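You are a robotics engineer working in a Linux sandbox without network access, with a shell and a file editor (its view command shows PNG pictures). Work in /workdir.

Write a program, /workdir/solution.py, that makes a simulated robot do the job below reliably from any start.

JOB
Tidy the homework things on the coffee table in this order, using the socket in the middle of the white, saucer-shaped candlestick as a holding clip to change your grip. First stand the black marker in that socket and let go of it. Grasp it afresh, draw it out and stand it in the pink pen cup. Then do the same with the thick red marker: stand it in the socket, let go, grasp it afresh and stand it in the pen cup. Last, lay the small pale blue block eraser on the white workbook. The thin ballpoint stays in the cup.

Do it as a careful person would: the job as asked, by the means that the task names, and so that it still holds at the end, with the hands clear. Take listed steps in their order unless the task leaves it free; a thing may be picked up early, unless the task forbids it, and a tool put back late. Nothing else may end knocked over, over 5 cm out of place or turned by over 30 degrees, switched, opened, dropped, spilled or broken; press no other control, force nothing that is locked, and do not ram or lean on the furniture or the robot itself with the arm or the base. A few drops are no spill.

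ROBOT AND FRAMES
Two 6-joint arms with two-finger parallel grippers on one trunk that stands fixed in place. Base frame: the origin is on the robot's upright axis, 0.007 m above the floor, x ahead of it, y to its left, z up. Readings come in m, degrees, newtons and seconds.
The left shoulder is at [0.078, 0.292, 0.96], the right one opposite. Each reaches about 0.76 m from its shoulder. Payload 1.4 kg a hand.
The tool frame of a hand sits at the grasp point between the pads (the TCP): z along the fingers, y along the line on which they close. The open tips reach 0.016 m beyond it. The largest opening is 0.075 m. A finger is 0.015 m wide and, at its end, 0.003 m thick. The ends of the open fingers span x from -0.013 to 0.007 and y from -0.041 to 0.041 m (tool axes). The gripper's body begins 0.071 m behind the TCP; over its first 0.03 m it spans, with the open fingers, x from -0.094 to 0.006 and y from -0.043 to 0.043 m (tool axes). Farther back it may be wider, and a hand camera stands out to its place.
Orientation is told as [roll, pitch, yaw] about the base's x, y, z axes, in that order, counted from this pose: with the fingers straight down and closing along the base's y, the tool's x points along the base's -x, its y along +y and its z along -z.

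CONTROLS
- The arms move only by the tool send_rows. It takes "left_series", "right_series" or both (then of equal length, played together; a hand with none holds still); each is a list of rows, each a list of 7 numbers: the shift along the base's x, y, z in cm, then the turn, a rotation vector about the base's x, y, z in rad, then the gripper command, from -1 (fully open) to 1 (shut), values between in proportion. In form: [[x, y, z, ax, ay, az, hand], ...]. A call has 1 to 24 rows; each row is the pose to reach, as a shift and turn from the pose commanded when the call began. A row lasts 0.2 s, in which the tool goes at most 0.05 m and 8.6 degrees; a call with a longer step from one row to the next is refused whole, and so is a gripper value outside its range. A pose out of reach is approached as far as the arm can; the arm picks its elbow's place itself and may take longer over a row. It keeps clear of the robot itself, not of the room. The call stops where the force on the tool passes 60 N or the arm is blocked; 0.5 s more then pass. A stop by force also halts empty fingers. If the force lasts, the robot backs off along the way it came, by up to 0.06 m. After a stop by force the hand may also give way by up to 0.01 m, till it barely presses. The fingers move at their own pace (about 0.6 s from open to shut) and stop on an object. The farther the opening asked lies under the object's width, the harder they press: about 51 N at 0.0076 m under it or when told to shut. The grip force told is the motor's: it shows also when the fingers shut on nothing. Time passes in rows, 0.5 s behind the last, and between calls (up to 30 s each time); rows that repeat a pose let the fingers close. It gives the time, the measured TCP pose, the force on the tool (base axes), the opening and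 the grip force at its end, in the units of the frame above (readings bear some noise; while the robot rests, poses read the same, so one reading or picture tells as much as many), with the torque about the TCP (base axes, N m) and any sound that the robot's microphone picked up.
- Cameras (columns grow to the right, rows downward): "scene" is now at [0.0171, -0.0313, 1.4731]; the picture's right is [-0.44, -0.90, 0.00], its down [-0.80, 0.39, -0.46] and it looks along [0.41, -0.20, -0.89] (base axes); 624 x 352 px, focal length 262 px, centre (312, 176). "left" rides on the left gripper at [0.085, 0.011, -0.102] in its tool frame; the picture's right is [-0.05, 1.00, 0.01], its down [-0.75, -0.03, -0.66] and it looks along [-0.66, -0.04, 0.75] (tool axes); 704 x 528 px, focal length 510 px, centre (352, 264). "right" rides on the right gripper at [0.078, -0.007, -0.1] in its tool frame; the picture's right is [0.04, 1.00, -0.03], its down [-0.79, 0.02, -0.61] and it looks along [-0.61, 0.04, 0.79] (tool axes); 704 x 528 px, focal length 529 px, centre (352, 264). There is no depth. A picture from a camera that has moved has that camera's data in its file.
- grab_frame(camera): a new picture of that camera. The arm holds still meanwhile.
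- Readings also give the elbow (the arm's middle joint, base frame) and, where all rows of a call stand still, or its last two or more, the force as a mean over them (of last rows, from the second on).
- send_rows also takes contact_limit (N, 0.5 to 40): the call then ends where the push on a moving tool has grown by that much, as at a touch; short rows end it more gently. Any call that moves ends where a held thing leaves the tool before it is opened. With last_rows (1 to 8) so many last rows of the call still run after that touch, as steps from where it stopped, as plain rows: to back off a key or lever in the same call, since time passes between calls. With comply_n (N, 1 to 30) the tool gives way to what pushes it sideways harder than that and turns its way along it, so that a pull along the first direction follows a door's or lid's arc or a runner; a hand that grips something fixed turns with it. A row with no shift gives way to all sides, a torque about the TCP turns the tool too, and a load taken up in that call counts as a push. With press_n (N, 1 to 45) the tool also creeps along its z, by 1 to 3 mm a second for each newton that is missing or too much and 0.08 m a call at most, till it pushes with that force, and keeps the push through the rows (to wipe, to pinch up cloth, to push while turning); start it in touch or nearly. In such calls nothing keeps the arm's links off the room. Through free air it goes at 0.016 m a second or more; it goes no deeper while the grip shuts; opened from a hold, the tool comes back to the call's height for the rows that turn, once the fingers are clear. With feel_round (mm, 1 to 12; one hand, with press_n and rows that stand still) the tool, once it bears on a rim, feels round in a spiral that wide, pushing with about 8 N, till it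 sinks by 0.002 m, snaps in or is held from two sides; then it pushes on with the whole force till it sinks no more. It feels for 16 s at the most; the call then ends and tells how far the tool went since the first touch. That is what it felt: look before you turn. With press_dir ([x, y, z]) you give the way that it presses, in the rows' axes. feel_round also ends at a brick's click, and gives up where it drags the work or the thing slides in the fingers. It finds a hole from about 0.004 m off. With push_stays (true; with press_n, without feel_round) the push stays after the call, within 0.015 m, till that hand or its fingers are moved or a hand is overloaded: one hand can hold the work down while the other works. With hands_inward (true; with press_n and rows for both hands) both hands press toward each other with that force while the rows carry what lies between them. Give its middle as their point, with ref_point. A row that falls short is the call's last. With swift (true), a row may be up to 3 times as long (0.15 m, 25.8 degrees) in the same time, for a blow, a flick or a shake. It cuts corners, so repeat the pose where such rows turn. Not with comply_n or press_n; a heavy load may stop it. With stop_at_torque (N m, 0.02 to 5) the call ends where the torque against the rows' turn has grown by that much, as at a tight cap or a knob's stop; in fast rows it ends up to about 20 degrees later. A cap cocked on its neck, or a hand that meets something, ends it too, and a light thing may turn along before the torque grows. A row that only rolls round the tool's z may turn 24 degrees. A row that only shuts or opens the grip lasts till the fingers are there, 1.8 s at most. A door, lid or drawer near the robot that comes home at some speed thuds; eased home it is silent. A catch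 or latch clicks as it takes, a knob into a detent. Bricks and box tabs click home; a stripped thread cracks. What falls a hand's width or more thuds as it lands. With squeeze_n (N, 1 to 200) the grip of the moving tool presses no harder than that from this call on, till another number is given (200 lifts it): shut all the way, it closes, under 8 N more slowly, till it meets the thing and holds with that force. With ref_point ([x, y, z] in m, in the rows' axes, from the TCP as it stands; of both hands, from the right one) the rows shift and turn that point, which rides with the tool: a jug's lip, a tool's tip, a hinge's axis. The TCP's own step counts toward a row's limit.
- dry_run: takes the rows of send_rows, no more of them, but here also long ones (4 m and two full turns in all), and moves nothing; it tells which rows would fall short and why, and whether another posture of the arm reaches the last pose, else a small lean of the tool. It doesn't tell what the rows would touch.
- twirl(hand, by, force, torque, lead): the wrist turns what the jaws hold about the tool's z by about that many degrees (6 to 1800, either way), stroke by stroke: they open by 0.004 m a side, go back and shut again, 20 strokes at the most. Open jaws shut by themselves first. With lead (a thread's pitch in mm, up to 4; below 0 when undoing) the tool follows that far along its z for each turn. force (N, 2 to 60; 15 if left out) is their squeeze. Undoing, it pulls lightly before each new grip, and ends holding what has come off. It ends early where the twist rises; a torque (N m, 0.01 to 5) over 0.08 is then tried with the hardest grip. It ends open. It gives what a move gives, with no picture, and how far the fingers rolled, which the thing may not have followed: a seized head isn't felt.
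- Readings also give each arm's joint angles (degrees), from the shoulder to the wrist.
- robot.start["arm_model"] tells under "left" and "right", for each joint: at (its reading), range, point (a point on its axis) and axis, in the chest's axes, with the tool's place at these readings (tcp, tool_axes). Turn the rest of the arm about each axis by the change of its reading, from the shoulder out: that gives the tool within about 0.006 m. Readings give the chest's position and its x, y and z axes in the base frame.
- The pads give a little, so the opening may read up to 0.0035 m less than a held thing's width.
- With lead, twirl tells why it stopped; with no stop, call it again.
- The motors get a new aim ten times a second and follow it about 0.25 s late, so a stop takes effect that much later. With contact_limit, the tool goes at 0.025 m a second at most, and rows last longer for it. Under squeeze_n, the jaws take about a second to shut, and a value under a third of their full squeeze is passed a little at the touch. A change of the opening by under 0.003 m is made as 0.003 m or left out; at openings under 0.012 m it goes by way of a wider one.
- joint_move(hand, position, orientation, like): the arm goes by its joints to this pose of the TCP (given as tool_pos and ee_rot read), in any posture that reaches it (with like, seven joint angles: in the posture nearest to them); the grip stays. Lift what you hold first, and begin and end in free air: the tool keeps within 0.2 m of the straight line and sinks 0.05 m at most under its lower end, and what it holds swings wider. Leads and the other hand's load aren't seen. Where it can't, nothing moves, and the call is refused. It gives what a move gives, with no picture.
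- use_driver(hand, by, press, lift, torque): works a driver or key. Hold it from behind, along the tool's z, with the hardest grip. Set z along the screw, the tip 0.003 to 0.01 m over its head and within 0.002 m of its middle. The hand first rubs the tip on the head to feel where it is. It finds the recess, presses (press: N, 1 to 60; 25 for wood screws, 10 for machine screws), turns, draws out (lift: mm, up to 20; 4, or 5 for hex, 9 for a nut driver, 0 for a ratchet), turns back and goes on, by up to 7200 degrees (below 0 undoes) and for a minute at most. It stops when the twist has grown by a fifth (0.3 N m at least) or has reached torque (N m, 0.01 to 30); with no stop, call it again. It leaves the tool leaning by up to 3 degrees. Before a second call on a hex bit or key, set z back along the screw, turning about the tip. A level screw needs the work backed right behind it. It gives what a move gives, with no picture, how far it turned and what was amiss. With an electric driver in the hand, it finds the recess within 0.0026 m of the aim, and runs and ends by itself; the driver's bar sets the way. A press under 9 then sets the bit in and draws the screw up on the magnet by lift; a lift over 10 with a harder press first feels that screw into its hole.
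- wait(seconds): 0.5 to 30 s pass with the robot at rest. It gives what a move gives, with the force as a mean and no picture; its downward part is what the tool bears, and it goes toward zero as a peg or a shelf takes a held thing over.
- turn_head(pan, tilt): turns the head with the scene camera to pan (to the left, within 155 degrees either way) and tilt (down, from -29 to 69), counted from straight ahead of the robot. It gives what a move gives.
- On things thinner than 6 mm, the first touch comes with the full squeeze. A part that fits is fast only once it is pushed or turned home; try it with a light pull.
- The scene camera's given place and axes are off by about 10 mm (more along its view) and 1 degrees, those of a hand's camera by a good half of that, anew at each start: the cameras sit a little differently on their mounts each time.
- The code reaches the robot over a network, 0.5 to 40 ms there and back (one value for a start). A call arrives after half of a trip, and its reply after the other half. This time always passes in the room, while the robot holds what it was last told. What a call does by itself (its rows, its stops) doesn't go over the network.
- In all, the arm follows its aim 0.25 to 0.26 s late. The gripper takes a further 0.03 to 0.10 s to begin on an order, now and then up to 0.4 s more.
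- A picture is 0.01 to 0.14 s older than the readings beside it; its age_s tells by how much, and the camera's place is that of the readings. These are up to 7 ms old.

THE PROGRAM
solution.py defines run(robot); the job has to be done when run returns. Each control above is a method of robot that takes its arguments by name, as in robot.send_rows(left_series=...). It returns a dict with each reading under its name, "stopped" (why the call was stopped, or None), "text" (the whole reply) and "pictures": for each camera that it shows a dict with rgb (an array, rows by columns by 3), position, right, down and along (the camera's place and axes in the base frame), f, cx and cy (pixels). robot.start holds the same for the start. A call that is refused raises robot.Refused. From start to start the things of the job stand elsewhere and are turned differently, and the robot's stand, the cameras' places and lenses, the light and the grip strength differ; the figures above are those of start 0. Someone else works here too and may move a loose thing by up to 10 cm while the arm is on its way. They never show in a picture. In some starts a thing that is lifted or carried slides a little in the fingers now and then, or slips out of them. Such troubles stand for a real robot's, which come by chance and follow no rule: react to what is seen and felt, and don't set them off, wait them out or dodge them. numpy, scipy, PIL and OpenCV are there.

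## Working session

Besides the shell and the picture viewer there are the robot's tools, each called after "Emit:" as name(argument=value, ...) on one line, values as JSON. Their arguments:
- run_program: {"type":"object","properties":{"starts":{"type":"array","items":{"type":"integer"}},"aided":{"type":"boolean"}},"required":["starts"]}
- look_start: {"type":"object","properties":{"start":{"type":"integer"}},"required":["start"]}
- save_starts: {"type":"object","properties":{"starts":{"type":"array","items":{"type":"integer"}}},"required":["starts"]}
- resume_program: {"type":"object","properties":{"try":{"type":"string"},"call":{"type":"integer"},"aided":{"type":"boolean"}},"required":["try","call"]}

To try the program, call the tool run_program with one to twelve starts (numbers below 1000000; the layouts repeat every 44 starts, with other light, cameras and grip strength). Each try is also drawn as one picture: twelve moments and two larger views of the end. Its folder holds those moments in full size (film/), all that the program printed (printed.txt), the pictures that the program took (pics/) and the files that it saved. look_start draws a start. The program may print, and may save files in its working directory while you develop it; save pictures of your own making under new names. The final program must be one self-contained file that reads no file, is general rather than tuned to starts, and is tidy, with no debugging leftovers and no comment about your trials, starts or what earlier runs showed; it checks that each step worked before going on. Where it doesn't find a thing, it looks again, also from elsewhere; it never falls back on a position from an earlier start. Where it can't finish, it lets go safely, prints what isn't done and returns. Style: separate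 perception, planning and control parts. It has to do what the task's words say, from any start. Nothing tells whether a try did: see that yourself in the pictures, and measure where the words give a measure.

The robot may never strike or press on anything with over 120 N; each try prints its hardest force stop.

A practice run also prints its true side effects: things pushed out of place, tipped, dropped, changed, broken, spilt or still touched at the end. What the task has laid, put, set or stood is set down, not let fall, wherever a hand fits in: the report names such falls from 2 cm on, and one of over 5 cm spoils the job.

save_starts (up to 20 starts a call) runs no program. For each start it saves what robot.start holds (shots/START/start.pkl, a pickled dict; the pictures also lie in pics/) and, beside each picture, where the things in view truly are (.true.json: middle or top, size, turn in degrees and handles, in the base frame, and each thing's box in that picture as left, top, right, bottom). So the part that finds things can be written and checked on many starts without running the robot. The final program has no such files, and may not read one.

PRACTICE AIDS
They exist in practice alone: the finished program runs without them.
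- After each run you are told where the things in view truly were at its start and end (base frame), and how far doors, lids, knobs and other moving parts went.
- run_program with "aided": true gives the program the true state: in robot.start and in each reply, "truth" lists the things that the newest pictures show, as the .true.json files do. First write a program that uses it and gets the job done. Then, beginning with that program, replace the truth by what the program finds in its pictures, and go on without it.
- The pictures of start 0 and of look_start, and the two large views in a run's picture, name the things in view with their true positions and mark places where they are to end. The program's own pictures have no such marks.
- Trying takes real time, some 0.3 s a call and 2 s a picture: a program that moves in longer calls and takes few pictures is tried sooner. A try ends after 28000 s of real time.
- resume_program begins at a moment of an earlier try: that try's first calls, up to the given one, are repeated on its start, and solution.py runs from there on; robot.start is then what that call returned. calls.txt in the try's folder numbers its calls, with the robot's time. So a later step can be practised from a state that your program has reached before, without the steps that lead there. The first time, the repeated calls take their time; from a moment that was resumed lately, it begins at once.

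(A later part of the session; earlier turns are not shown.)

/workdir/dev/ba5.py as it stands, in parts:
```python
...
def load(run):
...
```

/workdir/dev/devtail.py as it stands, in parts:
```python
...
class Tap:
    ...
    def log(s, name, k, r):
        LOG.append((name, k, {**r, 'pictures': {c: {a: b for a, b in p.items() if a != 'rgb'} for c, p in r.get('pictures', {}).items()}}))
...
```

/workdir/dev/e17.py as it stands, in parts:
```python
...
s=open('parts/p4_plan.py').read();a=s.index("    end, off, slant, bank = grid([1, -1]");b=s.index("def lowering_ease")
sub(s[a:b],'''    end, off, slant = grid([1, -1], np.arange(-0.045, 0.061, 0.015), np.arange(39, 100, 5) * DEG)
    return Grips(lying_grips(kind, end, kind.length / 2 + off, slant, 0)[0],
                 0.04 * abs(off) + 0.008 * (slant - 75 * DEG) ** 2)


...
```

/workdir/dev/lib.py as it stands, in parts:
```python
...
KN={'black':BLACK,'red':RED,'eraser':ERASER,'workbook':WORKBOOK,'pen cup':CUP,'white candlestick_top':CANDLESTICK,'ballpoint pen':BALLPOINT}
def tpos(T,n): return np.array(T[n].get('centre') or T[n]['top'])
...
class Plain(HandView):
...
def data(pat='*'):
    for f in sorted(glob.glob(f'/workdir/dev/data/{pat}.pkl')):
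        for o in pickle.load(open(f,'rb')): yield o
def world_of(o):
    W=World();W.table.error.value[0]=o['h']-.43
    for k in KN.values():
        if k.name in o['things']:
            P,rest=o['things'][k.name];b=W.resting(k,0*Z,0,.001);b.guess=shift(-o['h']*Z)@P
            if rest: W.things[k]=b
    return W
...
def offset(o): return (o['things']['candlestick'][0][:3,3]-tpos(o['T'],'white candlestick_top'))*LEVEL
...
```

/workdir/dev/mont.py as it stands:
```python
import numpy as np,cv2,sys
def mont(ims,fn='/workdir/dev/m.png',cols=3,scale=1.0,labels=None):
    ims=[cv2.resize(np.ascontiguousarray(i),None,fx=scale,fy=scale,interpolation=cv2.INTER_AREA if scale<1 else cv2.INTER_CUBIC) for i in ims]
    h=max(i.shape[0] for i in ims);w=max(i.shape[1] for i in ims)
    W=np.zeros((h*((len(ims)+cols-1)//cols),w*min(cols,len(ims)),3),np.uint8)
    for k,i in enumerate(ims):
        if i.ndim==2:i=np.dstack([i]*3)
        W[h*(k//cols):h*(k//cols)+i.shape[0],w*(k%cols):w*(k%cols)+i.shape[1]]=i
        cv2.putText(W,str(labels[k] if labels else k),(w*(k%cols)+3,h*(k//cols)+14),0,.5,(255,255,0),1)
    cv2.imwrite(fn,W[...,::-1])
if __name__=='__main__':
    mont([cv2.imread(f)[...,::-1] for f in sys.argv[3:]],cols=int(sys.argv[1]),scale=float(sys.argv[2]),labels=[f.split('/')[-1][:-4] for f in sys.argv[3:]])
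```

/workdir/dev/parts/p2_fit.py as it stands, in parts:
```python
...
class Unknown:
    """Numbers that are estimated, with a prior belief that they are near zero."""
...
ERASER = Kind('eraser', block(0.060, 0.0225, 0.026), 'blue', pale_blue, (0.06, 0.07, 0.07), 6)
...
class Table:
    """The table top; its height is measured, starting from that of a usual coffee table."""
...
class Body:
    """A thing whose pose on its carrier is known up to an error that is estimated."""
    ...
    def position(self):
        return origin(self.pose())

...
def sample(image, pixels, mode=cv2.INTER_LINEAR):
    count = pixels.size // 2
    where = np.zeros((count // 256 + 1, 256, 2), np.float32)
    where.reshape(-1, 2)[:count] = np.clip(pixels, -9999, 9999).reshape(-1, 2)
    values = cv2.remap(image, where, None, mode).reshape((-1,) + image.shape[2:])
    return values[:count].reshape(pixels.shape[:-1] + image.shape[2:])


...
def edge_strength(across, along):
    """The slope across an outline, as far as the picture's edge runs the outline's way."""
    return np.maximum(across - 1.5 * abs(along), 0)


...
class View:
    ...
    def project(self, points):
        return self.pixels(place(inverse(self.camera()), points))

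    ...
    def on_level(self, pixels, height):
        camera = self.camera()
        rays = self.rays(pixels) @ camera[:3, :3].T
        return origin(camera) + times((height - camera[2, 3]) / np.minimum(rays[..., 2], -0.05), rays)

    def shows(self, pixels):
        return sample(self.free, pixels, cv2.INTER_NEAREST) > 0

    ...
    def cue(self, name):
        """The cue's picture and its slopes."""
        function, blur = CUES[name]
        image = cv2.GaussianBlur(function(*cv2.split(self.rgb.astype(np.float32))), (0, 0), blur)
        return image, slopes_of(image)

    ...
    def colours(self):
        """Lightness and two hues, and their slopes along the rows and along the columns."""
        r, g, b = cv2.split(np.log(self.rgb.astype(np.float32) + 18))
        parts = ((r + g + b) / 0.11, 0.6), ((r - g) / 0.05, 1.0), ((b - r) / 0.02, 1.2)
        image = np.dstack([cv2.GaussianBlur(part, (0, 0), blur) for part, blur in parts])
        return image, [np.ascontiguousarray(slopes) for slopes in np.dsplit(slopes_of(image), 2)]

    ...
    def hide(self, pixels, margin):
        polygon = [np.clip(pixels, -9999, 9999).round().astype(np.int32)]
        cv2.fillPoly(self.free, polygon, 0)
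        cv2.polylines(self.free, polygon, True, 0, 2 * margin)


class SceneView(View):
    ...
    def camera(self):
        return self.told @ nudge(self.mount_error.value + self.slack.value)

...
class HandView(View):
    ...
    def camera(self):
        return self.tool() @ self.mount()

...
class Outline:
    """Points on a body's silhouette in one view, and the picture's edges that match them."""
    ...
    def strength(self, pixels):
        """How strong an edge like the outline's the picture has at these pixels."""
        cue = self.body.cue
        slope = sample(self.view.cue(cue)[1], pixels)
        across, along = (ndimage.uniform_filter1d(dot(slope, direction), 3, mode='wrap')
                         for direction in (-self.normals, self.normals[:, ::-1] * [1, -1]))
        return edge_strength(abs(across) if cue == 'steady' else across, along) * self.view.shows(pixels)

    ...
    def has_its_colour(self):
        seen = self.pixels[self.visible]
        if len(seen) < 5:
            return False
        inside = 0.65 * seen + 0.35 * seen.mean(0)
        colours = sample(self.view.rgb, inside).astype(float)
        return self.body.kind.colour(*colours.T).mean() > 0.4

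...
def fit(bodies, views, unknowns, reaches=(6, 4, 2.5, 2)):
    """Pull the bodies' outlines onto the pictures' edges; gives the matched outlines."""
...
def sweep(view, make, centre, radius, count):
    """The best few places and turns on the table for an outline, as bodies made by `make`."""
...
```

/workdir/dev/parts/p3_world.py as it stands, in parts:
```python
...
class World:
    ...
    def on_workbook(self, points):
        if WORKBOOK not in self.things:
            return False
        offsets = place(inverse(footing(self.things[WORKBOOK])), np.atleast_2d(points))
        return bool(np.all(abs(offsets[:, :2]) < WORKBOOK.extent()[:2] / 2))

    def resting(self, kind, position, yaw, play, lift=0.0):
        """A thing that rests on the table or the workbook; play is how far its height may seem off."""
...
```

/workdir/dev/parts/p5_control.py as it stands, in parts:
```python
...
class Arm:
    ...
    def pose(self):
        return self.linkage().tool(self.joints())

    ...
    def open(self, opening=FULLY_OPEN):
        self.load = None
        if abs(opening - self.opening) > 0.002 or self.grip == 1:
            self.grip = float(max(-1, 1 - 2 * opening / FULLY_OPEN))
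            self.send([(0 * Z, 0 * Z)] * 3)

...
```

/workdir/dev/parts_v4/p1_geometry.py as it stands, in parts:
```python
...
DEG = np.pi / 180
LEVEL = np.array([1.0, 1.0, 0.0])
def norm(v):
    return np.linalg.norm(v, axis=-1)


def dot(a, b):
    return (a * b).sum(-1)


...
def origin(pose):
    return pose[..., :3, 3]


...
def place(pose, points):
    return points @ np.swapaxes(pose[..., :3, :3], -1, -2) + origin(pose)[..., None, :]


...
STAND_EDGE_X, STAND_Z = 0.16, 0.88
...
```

View /workdir/dev/m.png

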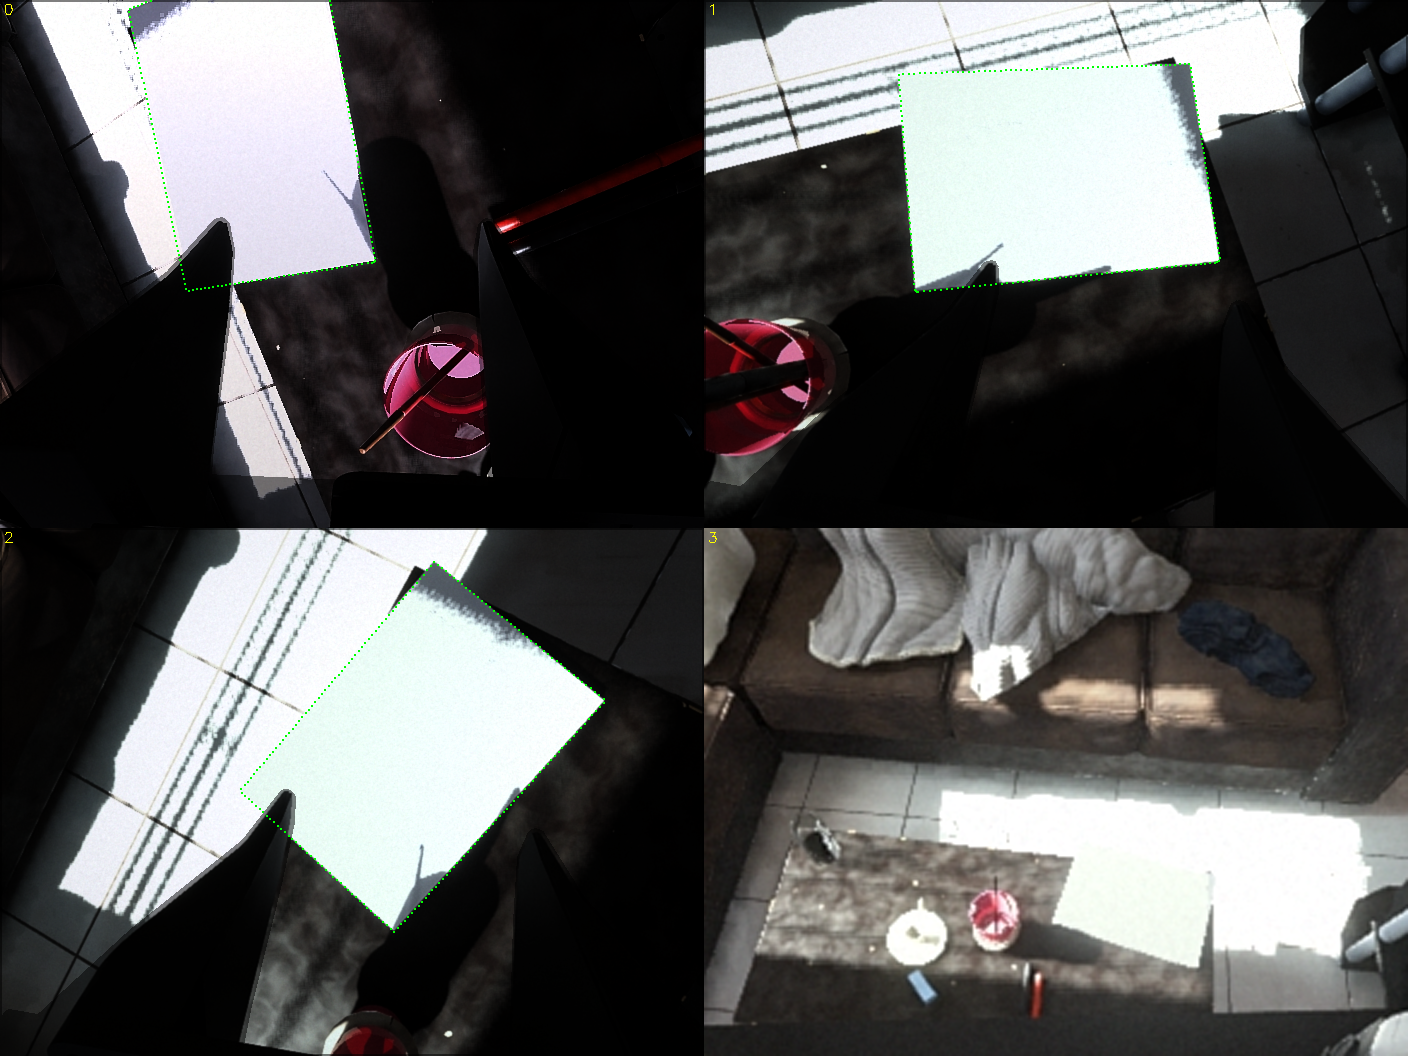

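```bash
cd /workdir/dev && export OMP_NUM_THREADS=1 && cat > t_wb.py <<'EOF'
"""collect candidates: t_wb.py kind part"""
from lib import *
import json
def scenes():
    for f in sorted(glob.glob('data/*.pkl')):
        r=f[5:-4];o=next(o for o in data(r) if o['done'] and 'workbook' in o['T'] and 'eraser' in o['T']);P=sorted(glob.glob(f'../runs/{r}/pics/*scene.png'))[1];yield dict(o,scene=P,i=-1)
def view_of(o):
    if 'scene' not in o: return Plain(o)
    L=pickle.load(open(f"../runs/{o['run']}/log.pkl",'rb'));p=next(r['pictures']['scene'] for n,k,r in L[1:] if 'scene' in r['pictures'])
    v=SceneView(dict(p,rgb=np.ascontiguousarray(cv2.imread(o['scene'])[...,::-1])),Unknown(*[1]*6))
    v.hide(v.project(np.c_[[(STAND_EDGE_X,-.4),(STAND_EDGE_X,.4),(-.1,.4),(-.1,-.4)],[STAND_Z]*4]),margin=1);return v
if __name__=='__main__':
  name=sys.argv[1];K=KN[name];R=[]
  for n,o in enumerate(itertools.chain(scenes(),data('01[3-9]*'))):
    if n%2!=int(sys.argv[2]) or not o['done'] or o['load'] or name not in o['T'] or 'candlestick' not in o['things'] or (o['run']=='019_start35' and o['i']>400): continue
    v=view_of(o);W=world_of(o);ERASER.size.value=o.get('esize',np.zeros(3));sc='scene' in o
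    t=tpos(o['T'],name)+offset(o)*(not sc)
    if K is ERASER and W.on_workbook(t): continue
    c=tpos(o['T'],'pen cup') if sc else v.on_level(np.array([352.,170]),o['h'])
    if not sc and norm(c-origin(v.camera()))>.6: continue
    vis=Outline(W.resting(K,t,o['T'][name]['yaw']*DEG-(K is ERASER)*np.pi/2,.001),v).visible.mean()
    if not sc and vis<.5 and (norm(c-origin(v.camera()))<.33 or n%5 and o['run']!='019_start34'): continue
    if K is ERASER and not sc and norm(t-origin(v.camera()))>.25 and n%3: continue
    G=sweep(v,lambda at,yaw:W.resting(K,at,yaw,.005),c if sc or vis<.5 else t,.48 if sc else .2 if vis<.5 else .12,5)
    for b in G: fit([b],[v],[b.error])
    R.append((o,vis,[(b.pose(),norm((b.position()-t)*LEVEL)) for b in G]))
  pickle.dump(R,open('/tmp/c_%s%s.pkl'%(name,sys.argv[2]),'wb'));print(len(R))
EOF
time (timeout 570 python3 t_wb.py workbook 0 & timeout 570 python3 t_wb.py workbook 1; wait)
```

```text
454
468
real	2m26.686s
user	4m19.196s
sys	0m5.017s
```

```bash
cd /workdir/dev && export OMP_NUM_THREADS=1 && time (timeout 570 python3 t_wb.py eraser 0 & timeout 570 python3 t_wb.py eraser 1; wait)
```

```text
333
358
real	0m45.318s
user	1m24.160s
sys	0m1.652s
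```

```bash
cd /workdir/dev && export OMP_NUM_THREADS=1 && cat > t_wb2.py <<'EOF'
from t_wb import *
name=sys.argv[1];K=KN[name];F=[]
def anyedge(O,n=5):
    px=O.pixels+np.array([-1,0,1.])[:,None,None]*O.normals
    s=np.stack([sample(s,px) for s in O.view.colours()[1]],-1)
    a,b=(norm(ndimage.uniform_filter1d(dot(s,d[:,None]),n,axis=-2,mode='wrap')) for d in (O.normals,O.normals[:,::-1]*[1,-1]))
    return edge_strength(a,b).max(0)
R=sum((pickle.load(open('/tmp/c_%s%d.pkl'%(name,k),'rb')) for k in (0,1)),[])
for o,vis,C in R:
    v=view_of(o);t=Table();t.error.value[0]=-.43;ERASER.size.value=o.get('esize',np.zeros(3));rows=[]
    for P,e in C:
        b=Body(K,t,P,[0]*6);O=Outline(b,v)
        if O.visible.mean()<.15 or not O.has_its_colour(): continue
        pol=O.strength(O.pixels+np.array([-1,0,1.])[:,None,None]*O.normals).max(0)
        rows.append(dict(e=e,pol=pol,any=anyedge(O),vis=O.visible,n=O.normals,P=P))
    F.append((o,vis,rows))
pickle.dump(F,open('/tmp/f_%s.pkl'%name,'wb'))
EOF
(python3 t_wb2.py workbook & python3 t_wb2.py eraser; wait); cat > t_wb3.py <<'EOF'
import pickle,numpy as np
sat=lambda s:s/(s+1)
def sc(r,sup,lop=.7):
    s,n=sup[r['vis']],r['n'][r['vis']];return (s.mean()-lop*np.linalg.norm((s-s.mean())@n)/len(s))*min(1,.6+.6*r['vis'].mean())
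V={'now':lambda r:sc(r,sat(r['pol'])),'max1':lambda r:sc(r,sat(np.maximum(r['pol'],r['any']))),'max.5':lambda r:sc(r,sat(np.maximum(r['pol'],.5*r['any']))),'cap.7':lambda r:sc(r,np.maximum(sat(r['pol']),.7*sat(2*r['any']))),
 'hard':lambda r:sc(r,np.maximum(sat(r['pol']/2),.6*sat(r['any']))),'nolop':lambda r:sc(r,sat(r['pol']),0)}
if __name__=='__main__':
 for name in('workbook','eraser'):
  F=pickle.load(open('/tmp/f_%s.pkl'%name,'rb'))
  for k,f in V.items():
    T=[];N=[];beat=0;t34=[]
    for o,vis,rows in F:
        tol=.05 if 'scene' in o else .015
        t=max([f(r) for r in rows if r['e']<tol],default=0);n=max([f(r) for r in rows if r['e']>2*tol],default=0)
        if vis>(.6 if name=='workbook' else .9) and t: T.append(t);beat+=n>t;t34+=[t]*(o['run']=='019_start34')
        if not t: N.append(n)
    print(name[:2],k,len(T),np.quantile(T,[.01,.03,.1,.5]).round(2),'34:',np.quantile(t34,[.1,.5]).round(2),len(N),np.quantile(N,[.5,.8,.9,.97]).round(2),beat)
EOF
python3 t_wb3.py
```

```text
wo now 420 [0.43 0.51 0.65 0.84] 34: [0.4  0.43] 393 [0.25 0.39 0.48 0.59] 9
wo max1 420 [0.51 0.57 0.75 0.88] 34: [0.49 0.56] 393 [0.35 0.49 0.58 0.69] 9
wo max.5 420 [0.48 0.53 0.69 0.85] 34: [0.46 0.51] 393 [0.3  0.43 0.52 0.62] 9
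wo cap.7 420 [0.49 0.56 0.7  0.84] 34: [0.48 0.55] 393 [0.33 0.45 0.54 0.63] 9
wo hard 420 [0.4  0.44 0.58 0.73] 34: [0.39 0.44] 393 [0.24 0.35 0.42 0.5 ] 9
wo nolop 420 [0.56 0.63 0.73 0.85] 34: [0.56 0.57] 393 [0.34 0.49 0.58 0.64] 9
er now 447 [0.45 0.53 0.66 0.85] 34: [0.81 0.88] 91 [0.31 0.43 0.5  0.6 ] 1
er max1 447 [0.6  0.72 0.79 0.89] 34: [0.86 0.91] 91 [0.4  0.51 0.55 0.67] 3
er max.5 447 [0.55 0.64 0.73 0.86] 34: [0.82 0.88] 91 [0.35 0.47 0.53 0.62] 3
er cap.7 447 [0.58 0.64 0.72 0.85] 34: [0.81 0.88] 91 [0.38 0.49 0.53 0.63] 2
er hard 447 [0.45 0.51 0.59 0.75] 34: [0.7  0.78] 91 [0.29 0.37 0.43 0.53] 1
er nolop 447 [0.58 0.62 0.72 0.86] 34: [0.82 0.88] 91 [0.43 0.53 0.6  0.65] 1
```

```bash
cd /workdir/dev && export OMP_NUM_THREADS=1 && cat > t_wb4.py <<'EOF'
from t_wb import *
from t_wb3 import V
F=pickle.load(open('/tmp/f_workbook.pkl','rb'));f=V['max1'];N=[];T=[]
for o,vis,rows in F:
    tol=.05 if 'scene' in o else .015
    n=max([r for r in rows if r['e']>.1],key=f,default=None);t=max([r for r in rows if r['e']<tol],key=f,default=None)
    if n: N.append((-f(n),len(N),o,n))
    if t and vis>.6: T.append((f(t),len(T),o,t))
ims=[];lab=[]
for s,_,o,r in sorted(N)[:54:2]+sorted(T)[:18:2]:
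    v=view_of(o);x,y=np.meshgrid(np.arange(-.195,.195,.002),np.arange(-.15,.15,.002));u=v.project(place(r['P'],np.stack([x,y,0*x+.014],-1).reshape(-1,3))).reshape(*x.shape,2)
    im=sample(v.rgb,u);im[~v.shows(u)]=(0,0,120);cv2.rectangle(im,(23,22),(172,128),(0,255,0),1);ims.append(im);lab.append('%s:%d %.2f'%(o['run'][2:].replace('start',''),o['i'],s))
mont(ims,cols=9,labels=lab,scale=1)
EOF
python3 t_wb4.py
```

```text
(no output)
```

View /workdir/dev/m.png

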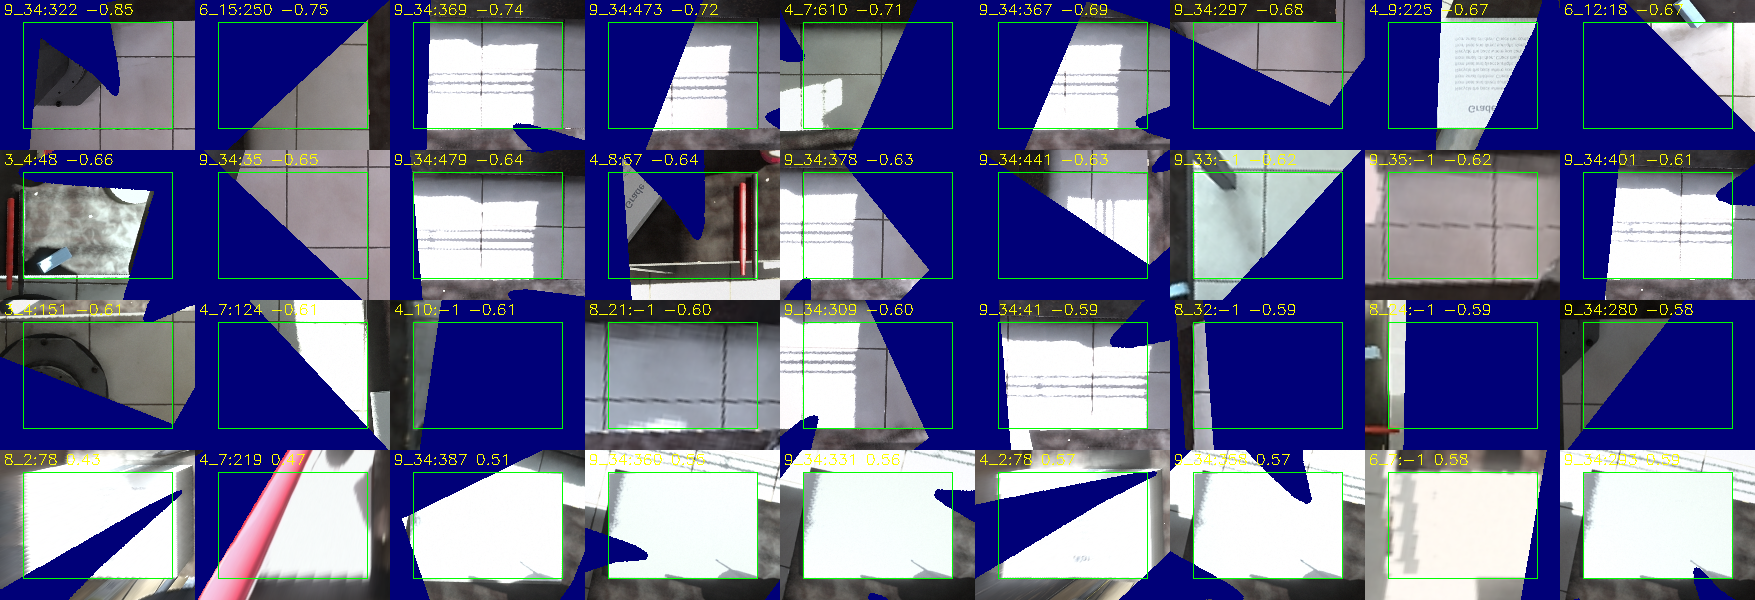

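```bash
cd /workdir/dev && export OMP_NUM_THREADS=1 && cat > t_wb5.py <<'EOF'
from t_wb import *
from t_wb3 import V,sc,sat
F=pickle.load(open('/tmp/f_workbook.pkl','rb'))
def crossings(v,P,inset):
    c=np.array([(1,1),(-1,1),(-1,-1),(1,-1)])*(np.array([.297,.21])/2-inset);c=np.c_[c,[.014]*4]
    ring=np.linspace(c,np.roll(c,-1,0),200,axis=1).reshape(-1,3);u=v.project(place(P,ring));d=sample(v.cue('dark')[0],u)
    line=(ndimage.white_tophat(d,11,mode='wrap')>1.5)&(ndimage.minimum_filter1d(v.shows(u),11,mode='wrap'))
    return ndimage.label(line)[1]
for o,vis,rows in F:
    v=view_of(o)
    for r in rows: r['x']=min(crossings(v,r['P'],.008),crossings(v,r['P'],.015))
vis=lambda r:min(1,.3+r['vis'].mean())/min(1,.6+.6*r['vis'].mean())
V2={'now':V['now'],'now-x':lambda r:V['now'](r)-.1*min(r['x'],3),'now-x vis':lambda r:V['now'](r)*vis(r)-.1*min(r['x'],3),'max1-x vis':lambda r:V['max1'](r)*vis(r)-.1*min(r['x'],3),'nolop-x vis':lambda r:V['nolop'](r)*vis(r)-.1*min(r['x'],3),
 'mx.5 lop.3':lambda r:sc(r,sat(np.maximum(r['pol'],.5*r['any'])),.3)*vis(r)-.1*min(r['x'],3)}
for k,f in V2.items():
    T=[];N=[];beat=0;t34=[];X=[]
    for o,vi,rows in F:
        tol=.05 if 'scene' in o else .015
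        t=max([f(r) for r in rows if r['e']<tol],default=0);n=max([f(r) for r in rows if r['e']>.1],default=0);X+=[r['x'] for r in rows if r['e']<tol]
        if vi>.6 and t: T.append(t);beat+=n>t;t34+=[t]*(o['run']=='019_start34')
        N.append(n)
    print(k,len(T),np.quantile(T,[.01,.03,.1,.5])*100,'34:',np.quantile(t34,[.1,.5])*100,len(N),np.quantile(N,[.8,.9,.97,.99,1])*100,beat)
print(np.bincount(X))
EOF
python3 t_wb5.py
```

```text
now 420 [43.2 50.6 65.1 83.6] 34: [40.1 43.5] 922 [34.5 44.1 53.2 59.3 75.4] 2
now-x 420 [24.5 35.3 54.1 81.2] 34: [13.  24.9] 922 [ 9.5 21.6 43.3 52.2 65.2] 1
now-x vis 420 [23.8 34.6 53.6 80.2] 34: [13.  24.4] 922 [ 7.1 18.6 37.4 42.1 56.3] 0
max1-x vis 420 [35.1 43.7 61.4 85.1] 34: [27.2 37.4] 922 [16.  27.9 44.  50.6 63.5] 0
nolop-x vis 420 [34.8 43.7 62.7 82.8] 34: [27.9 43.2] 922 [15.6 26.6 42.  48.4 64.8] 0
mx.5 lop.3 420 [34.  45.3 61.2 82.8] 34: [28.5 40.4] 922 [15.5 26.9 42.8 47.6 64. ] 0
[523  97  40  21  10   2   2   2]
```

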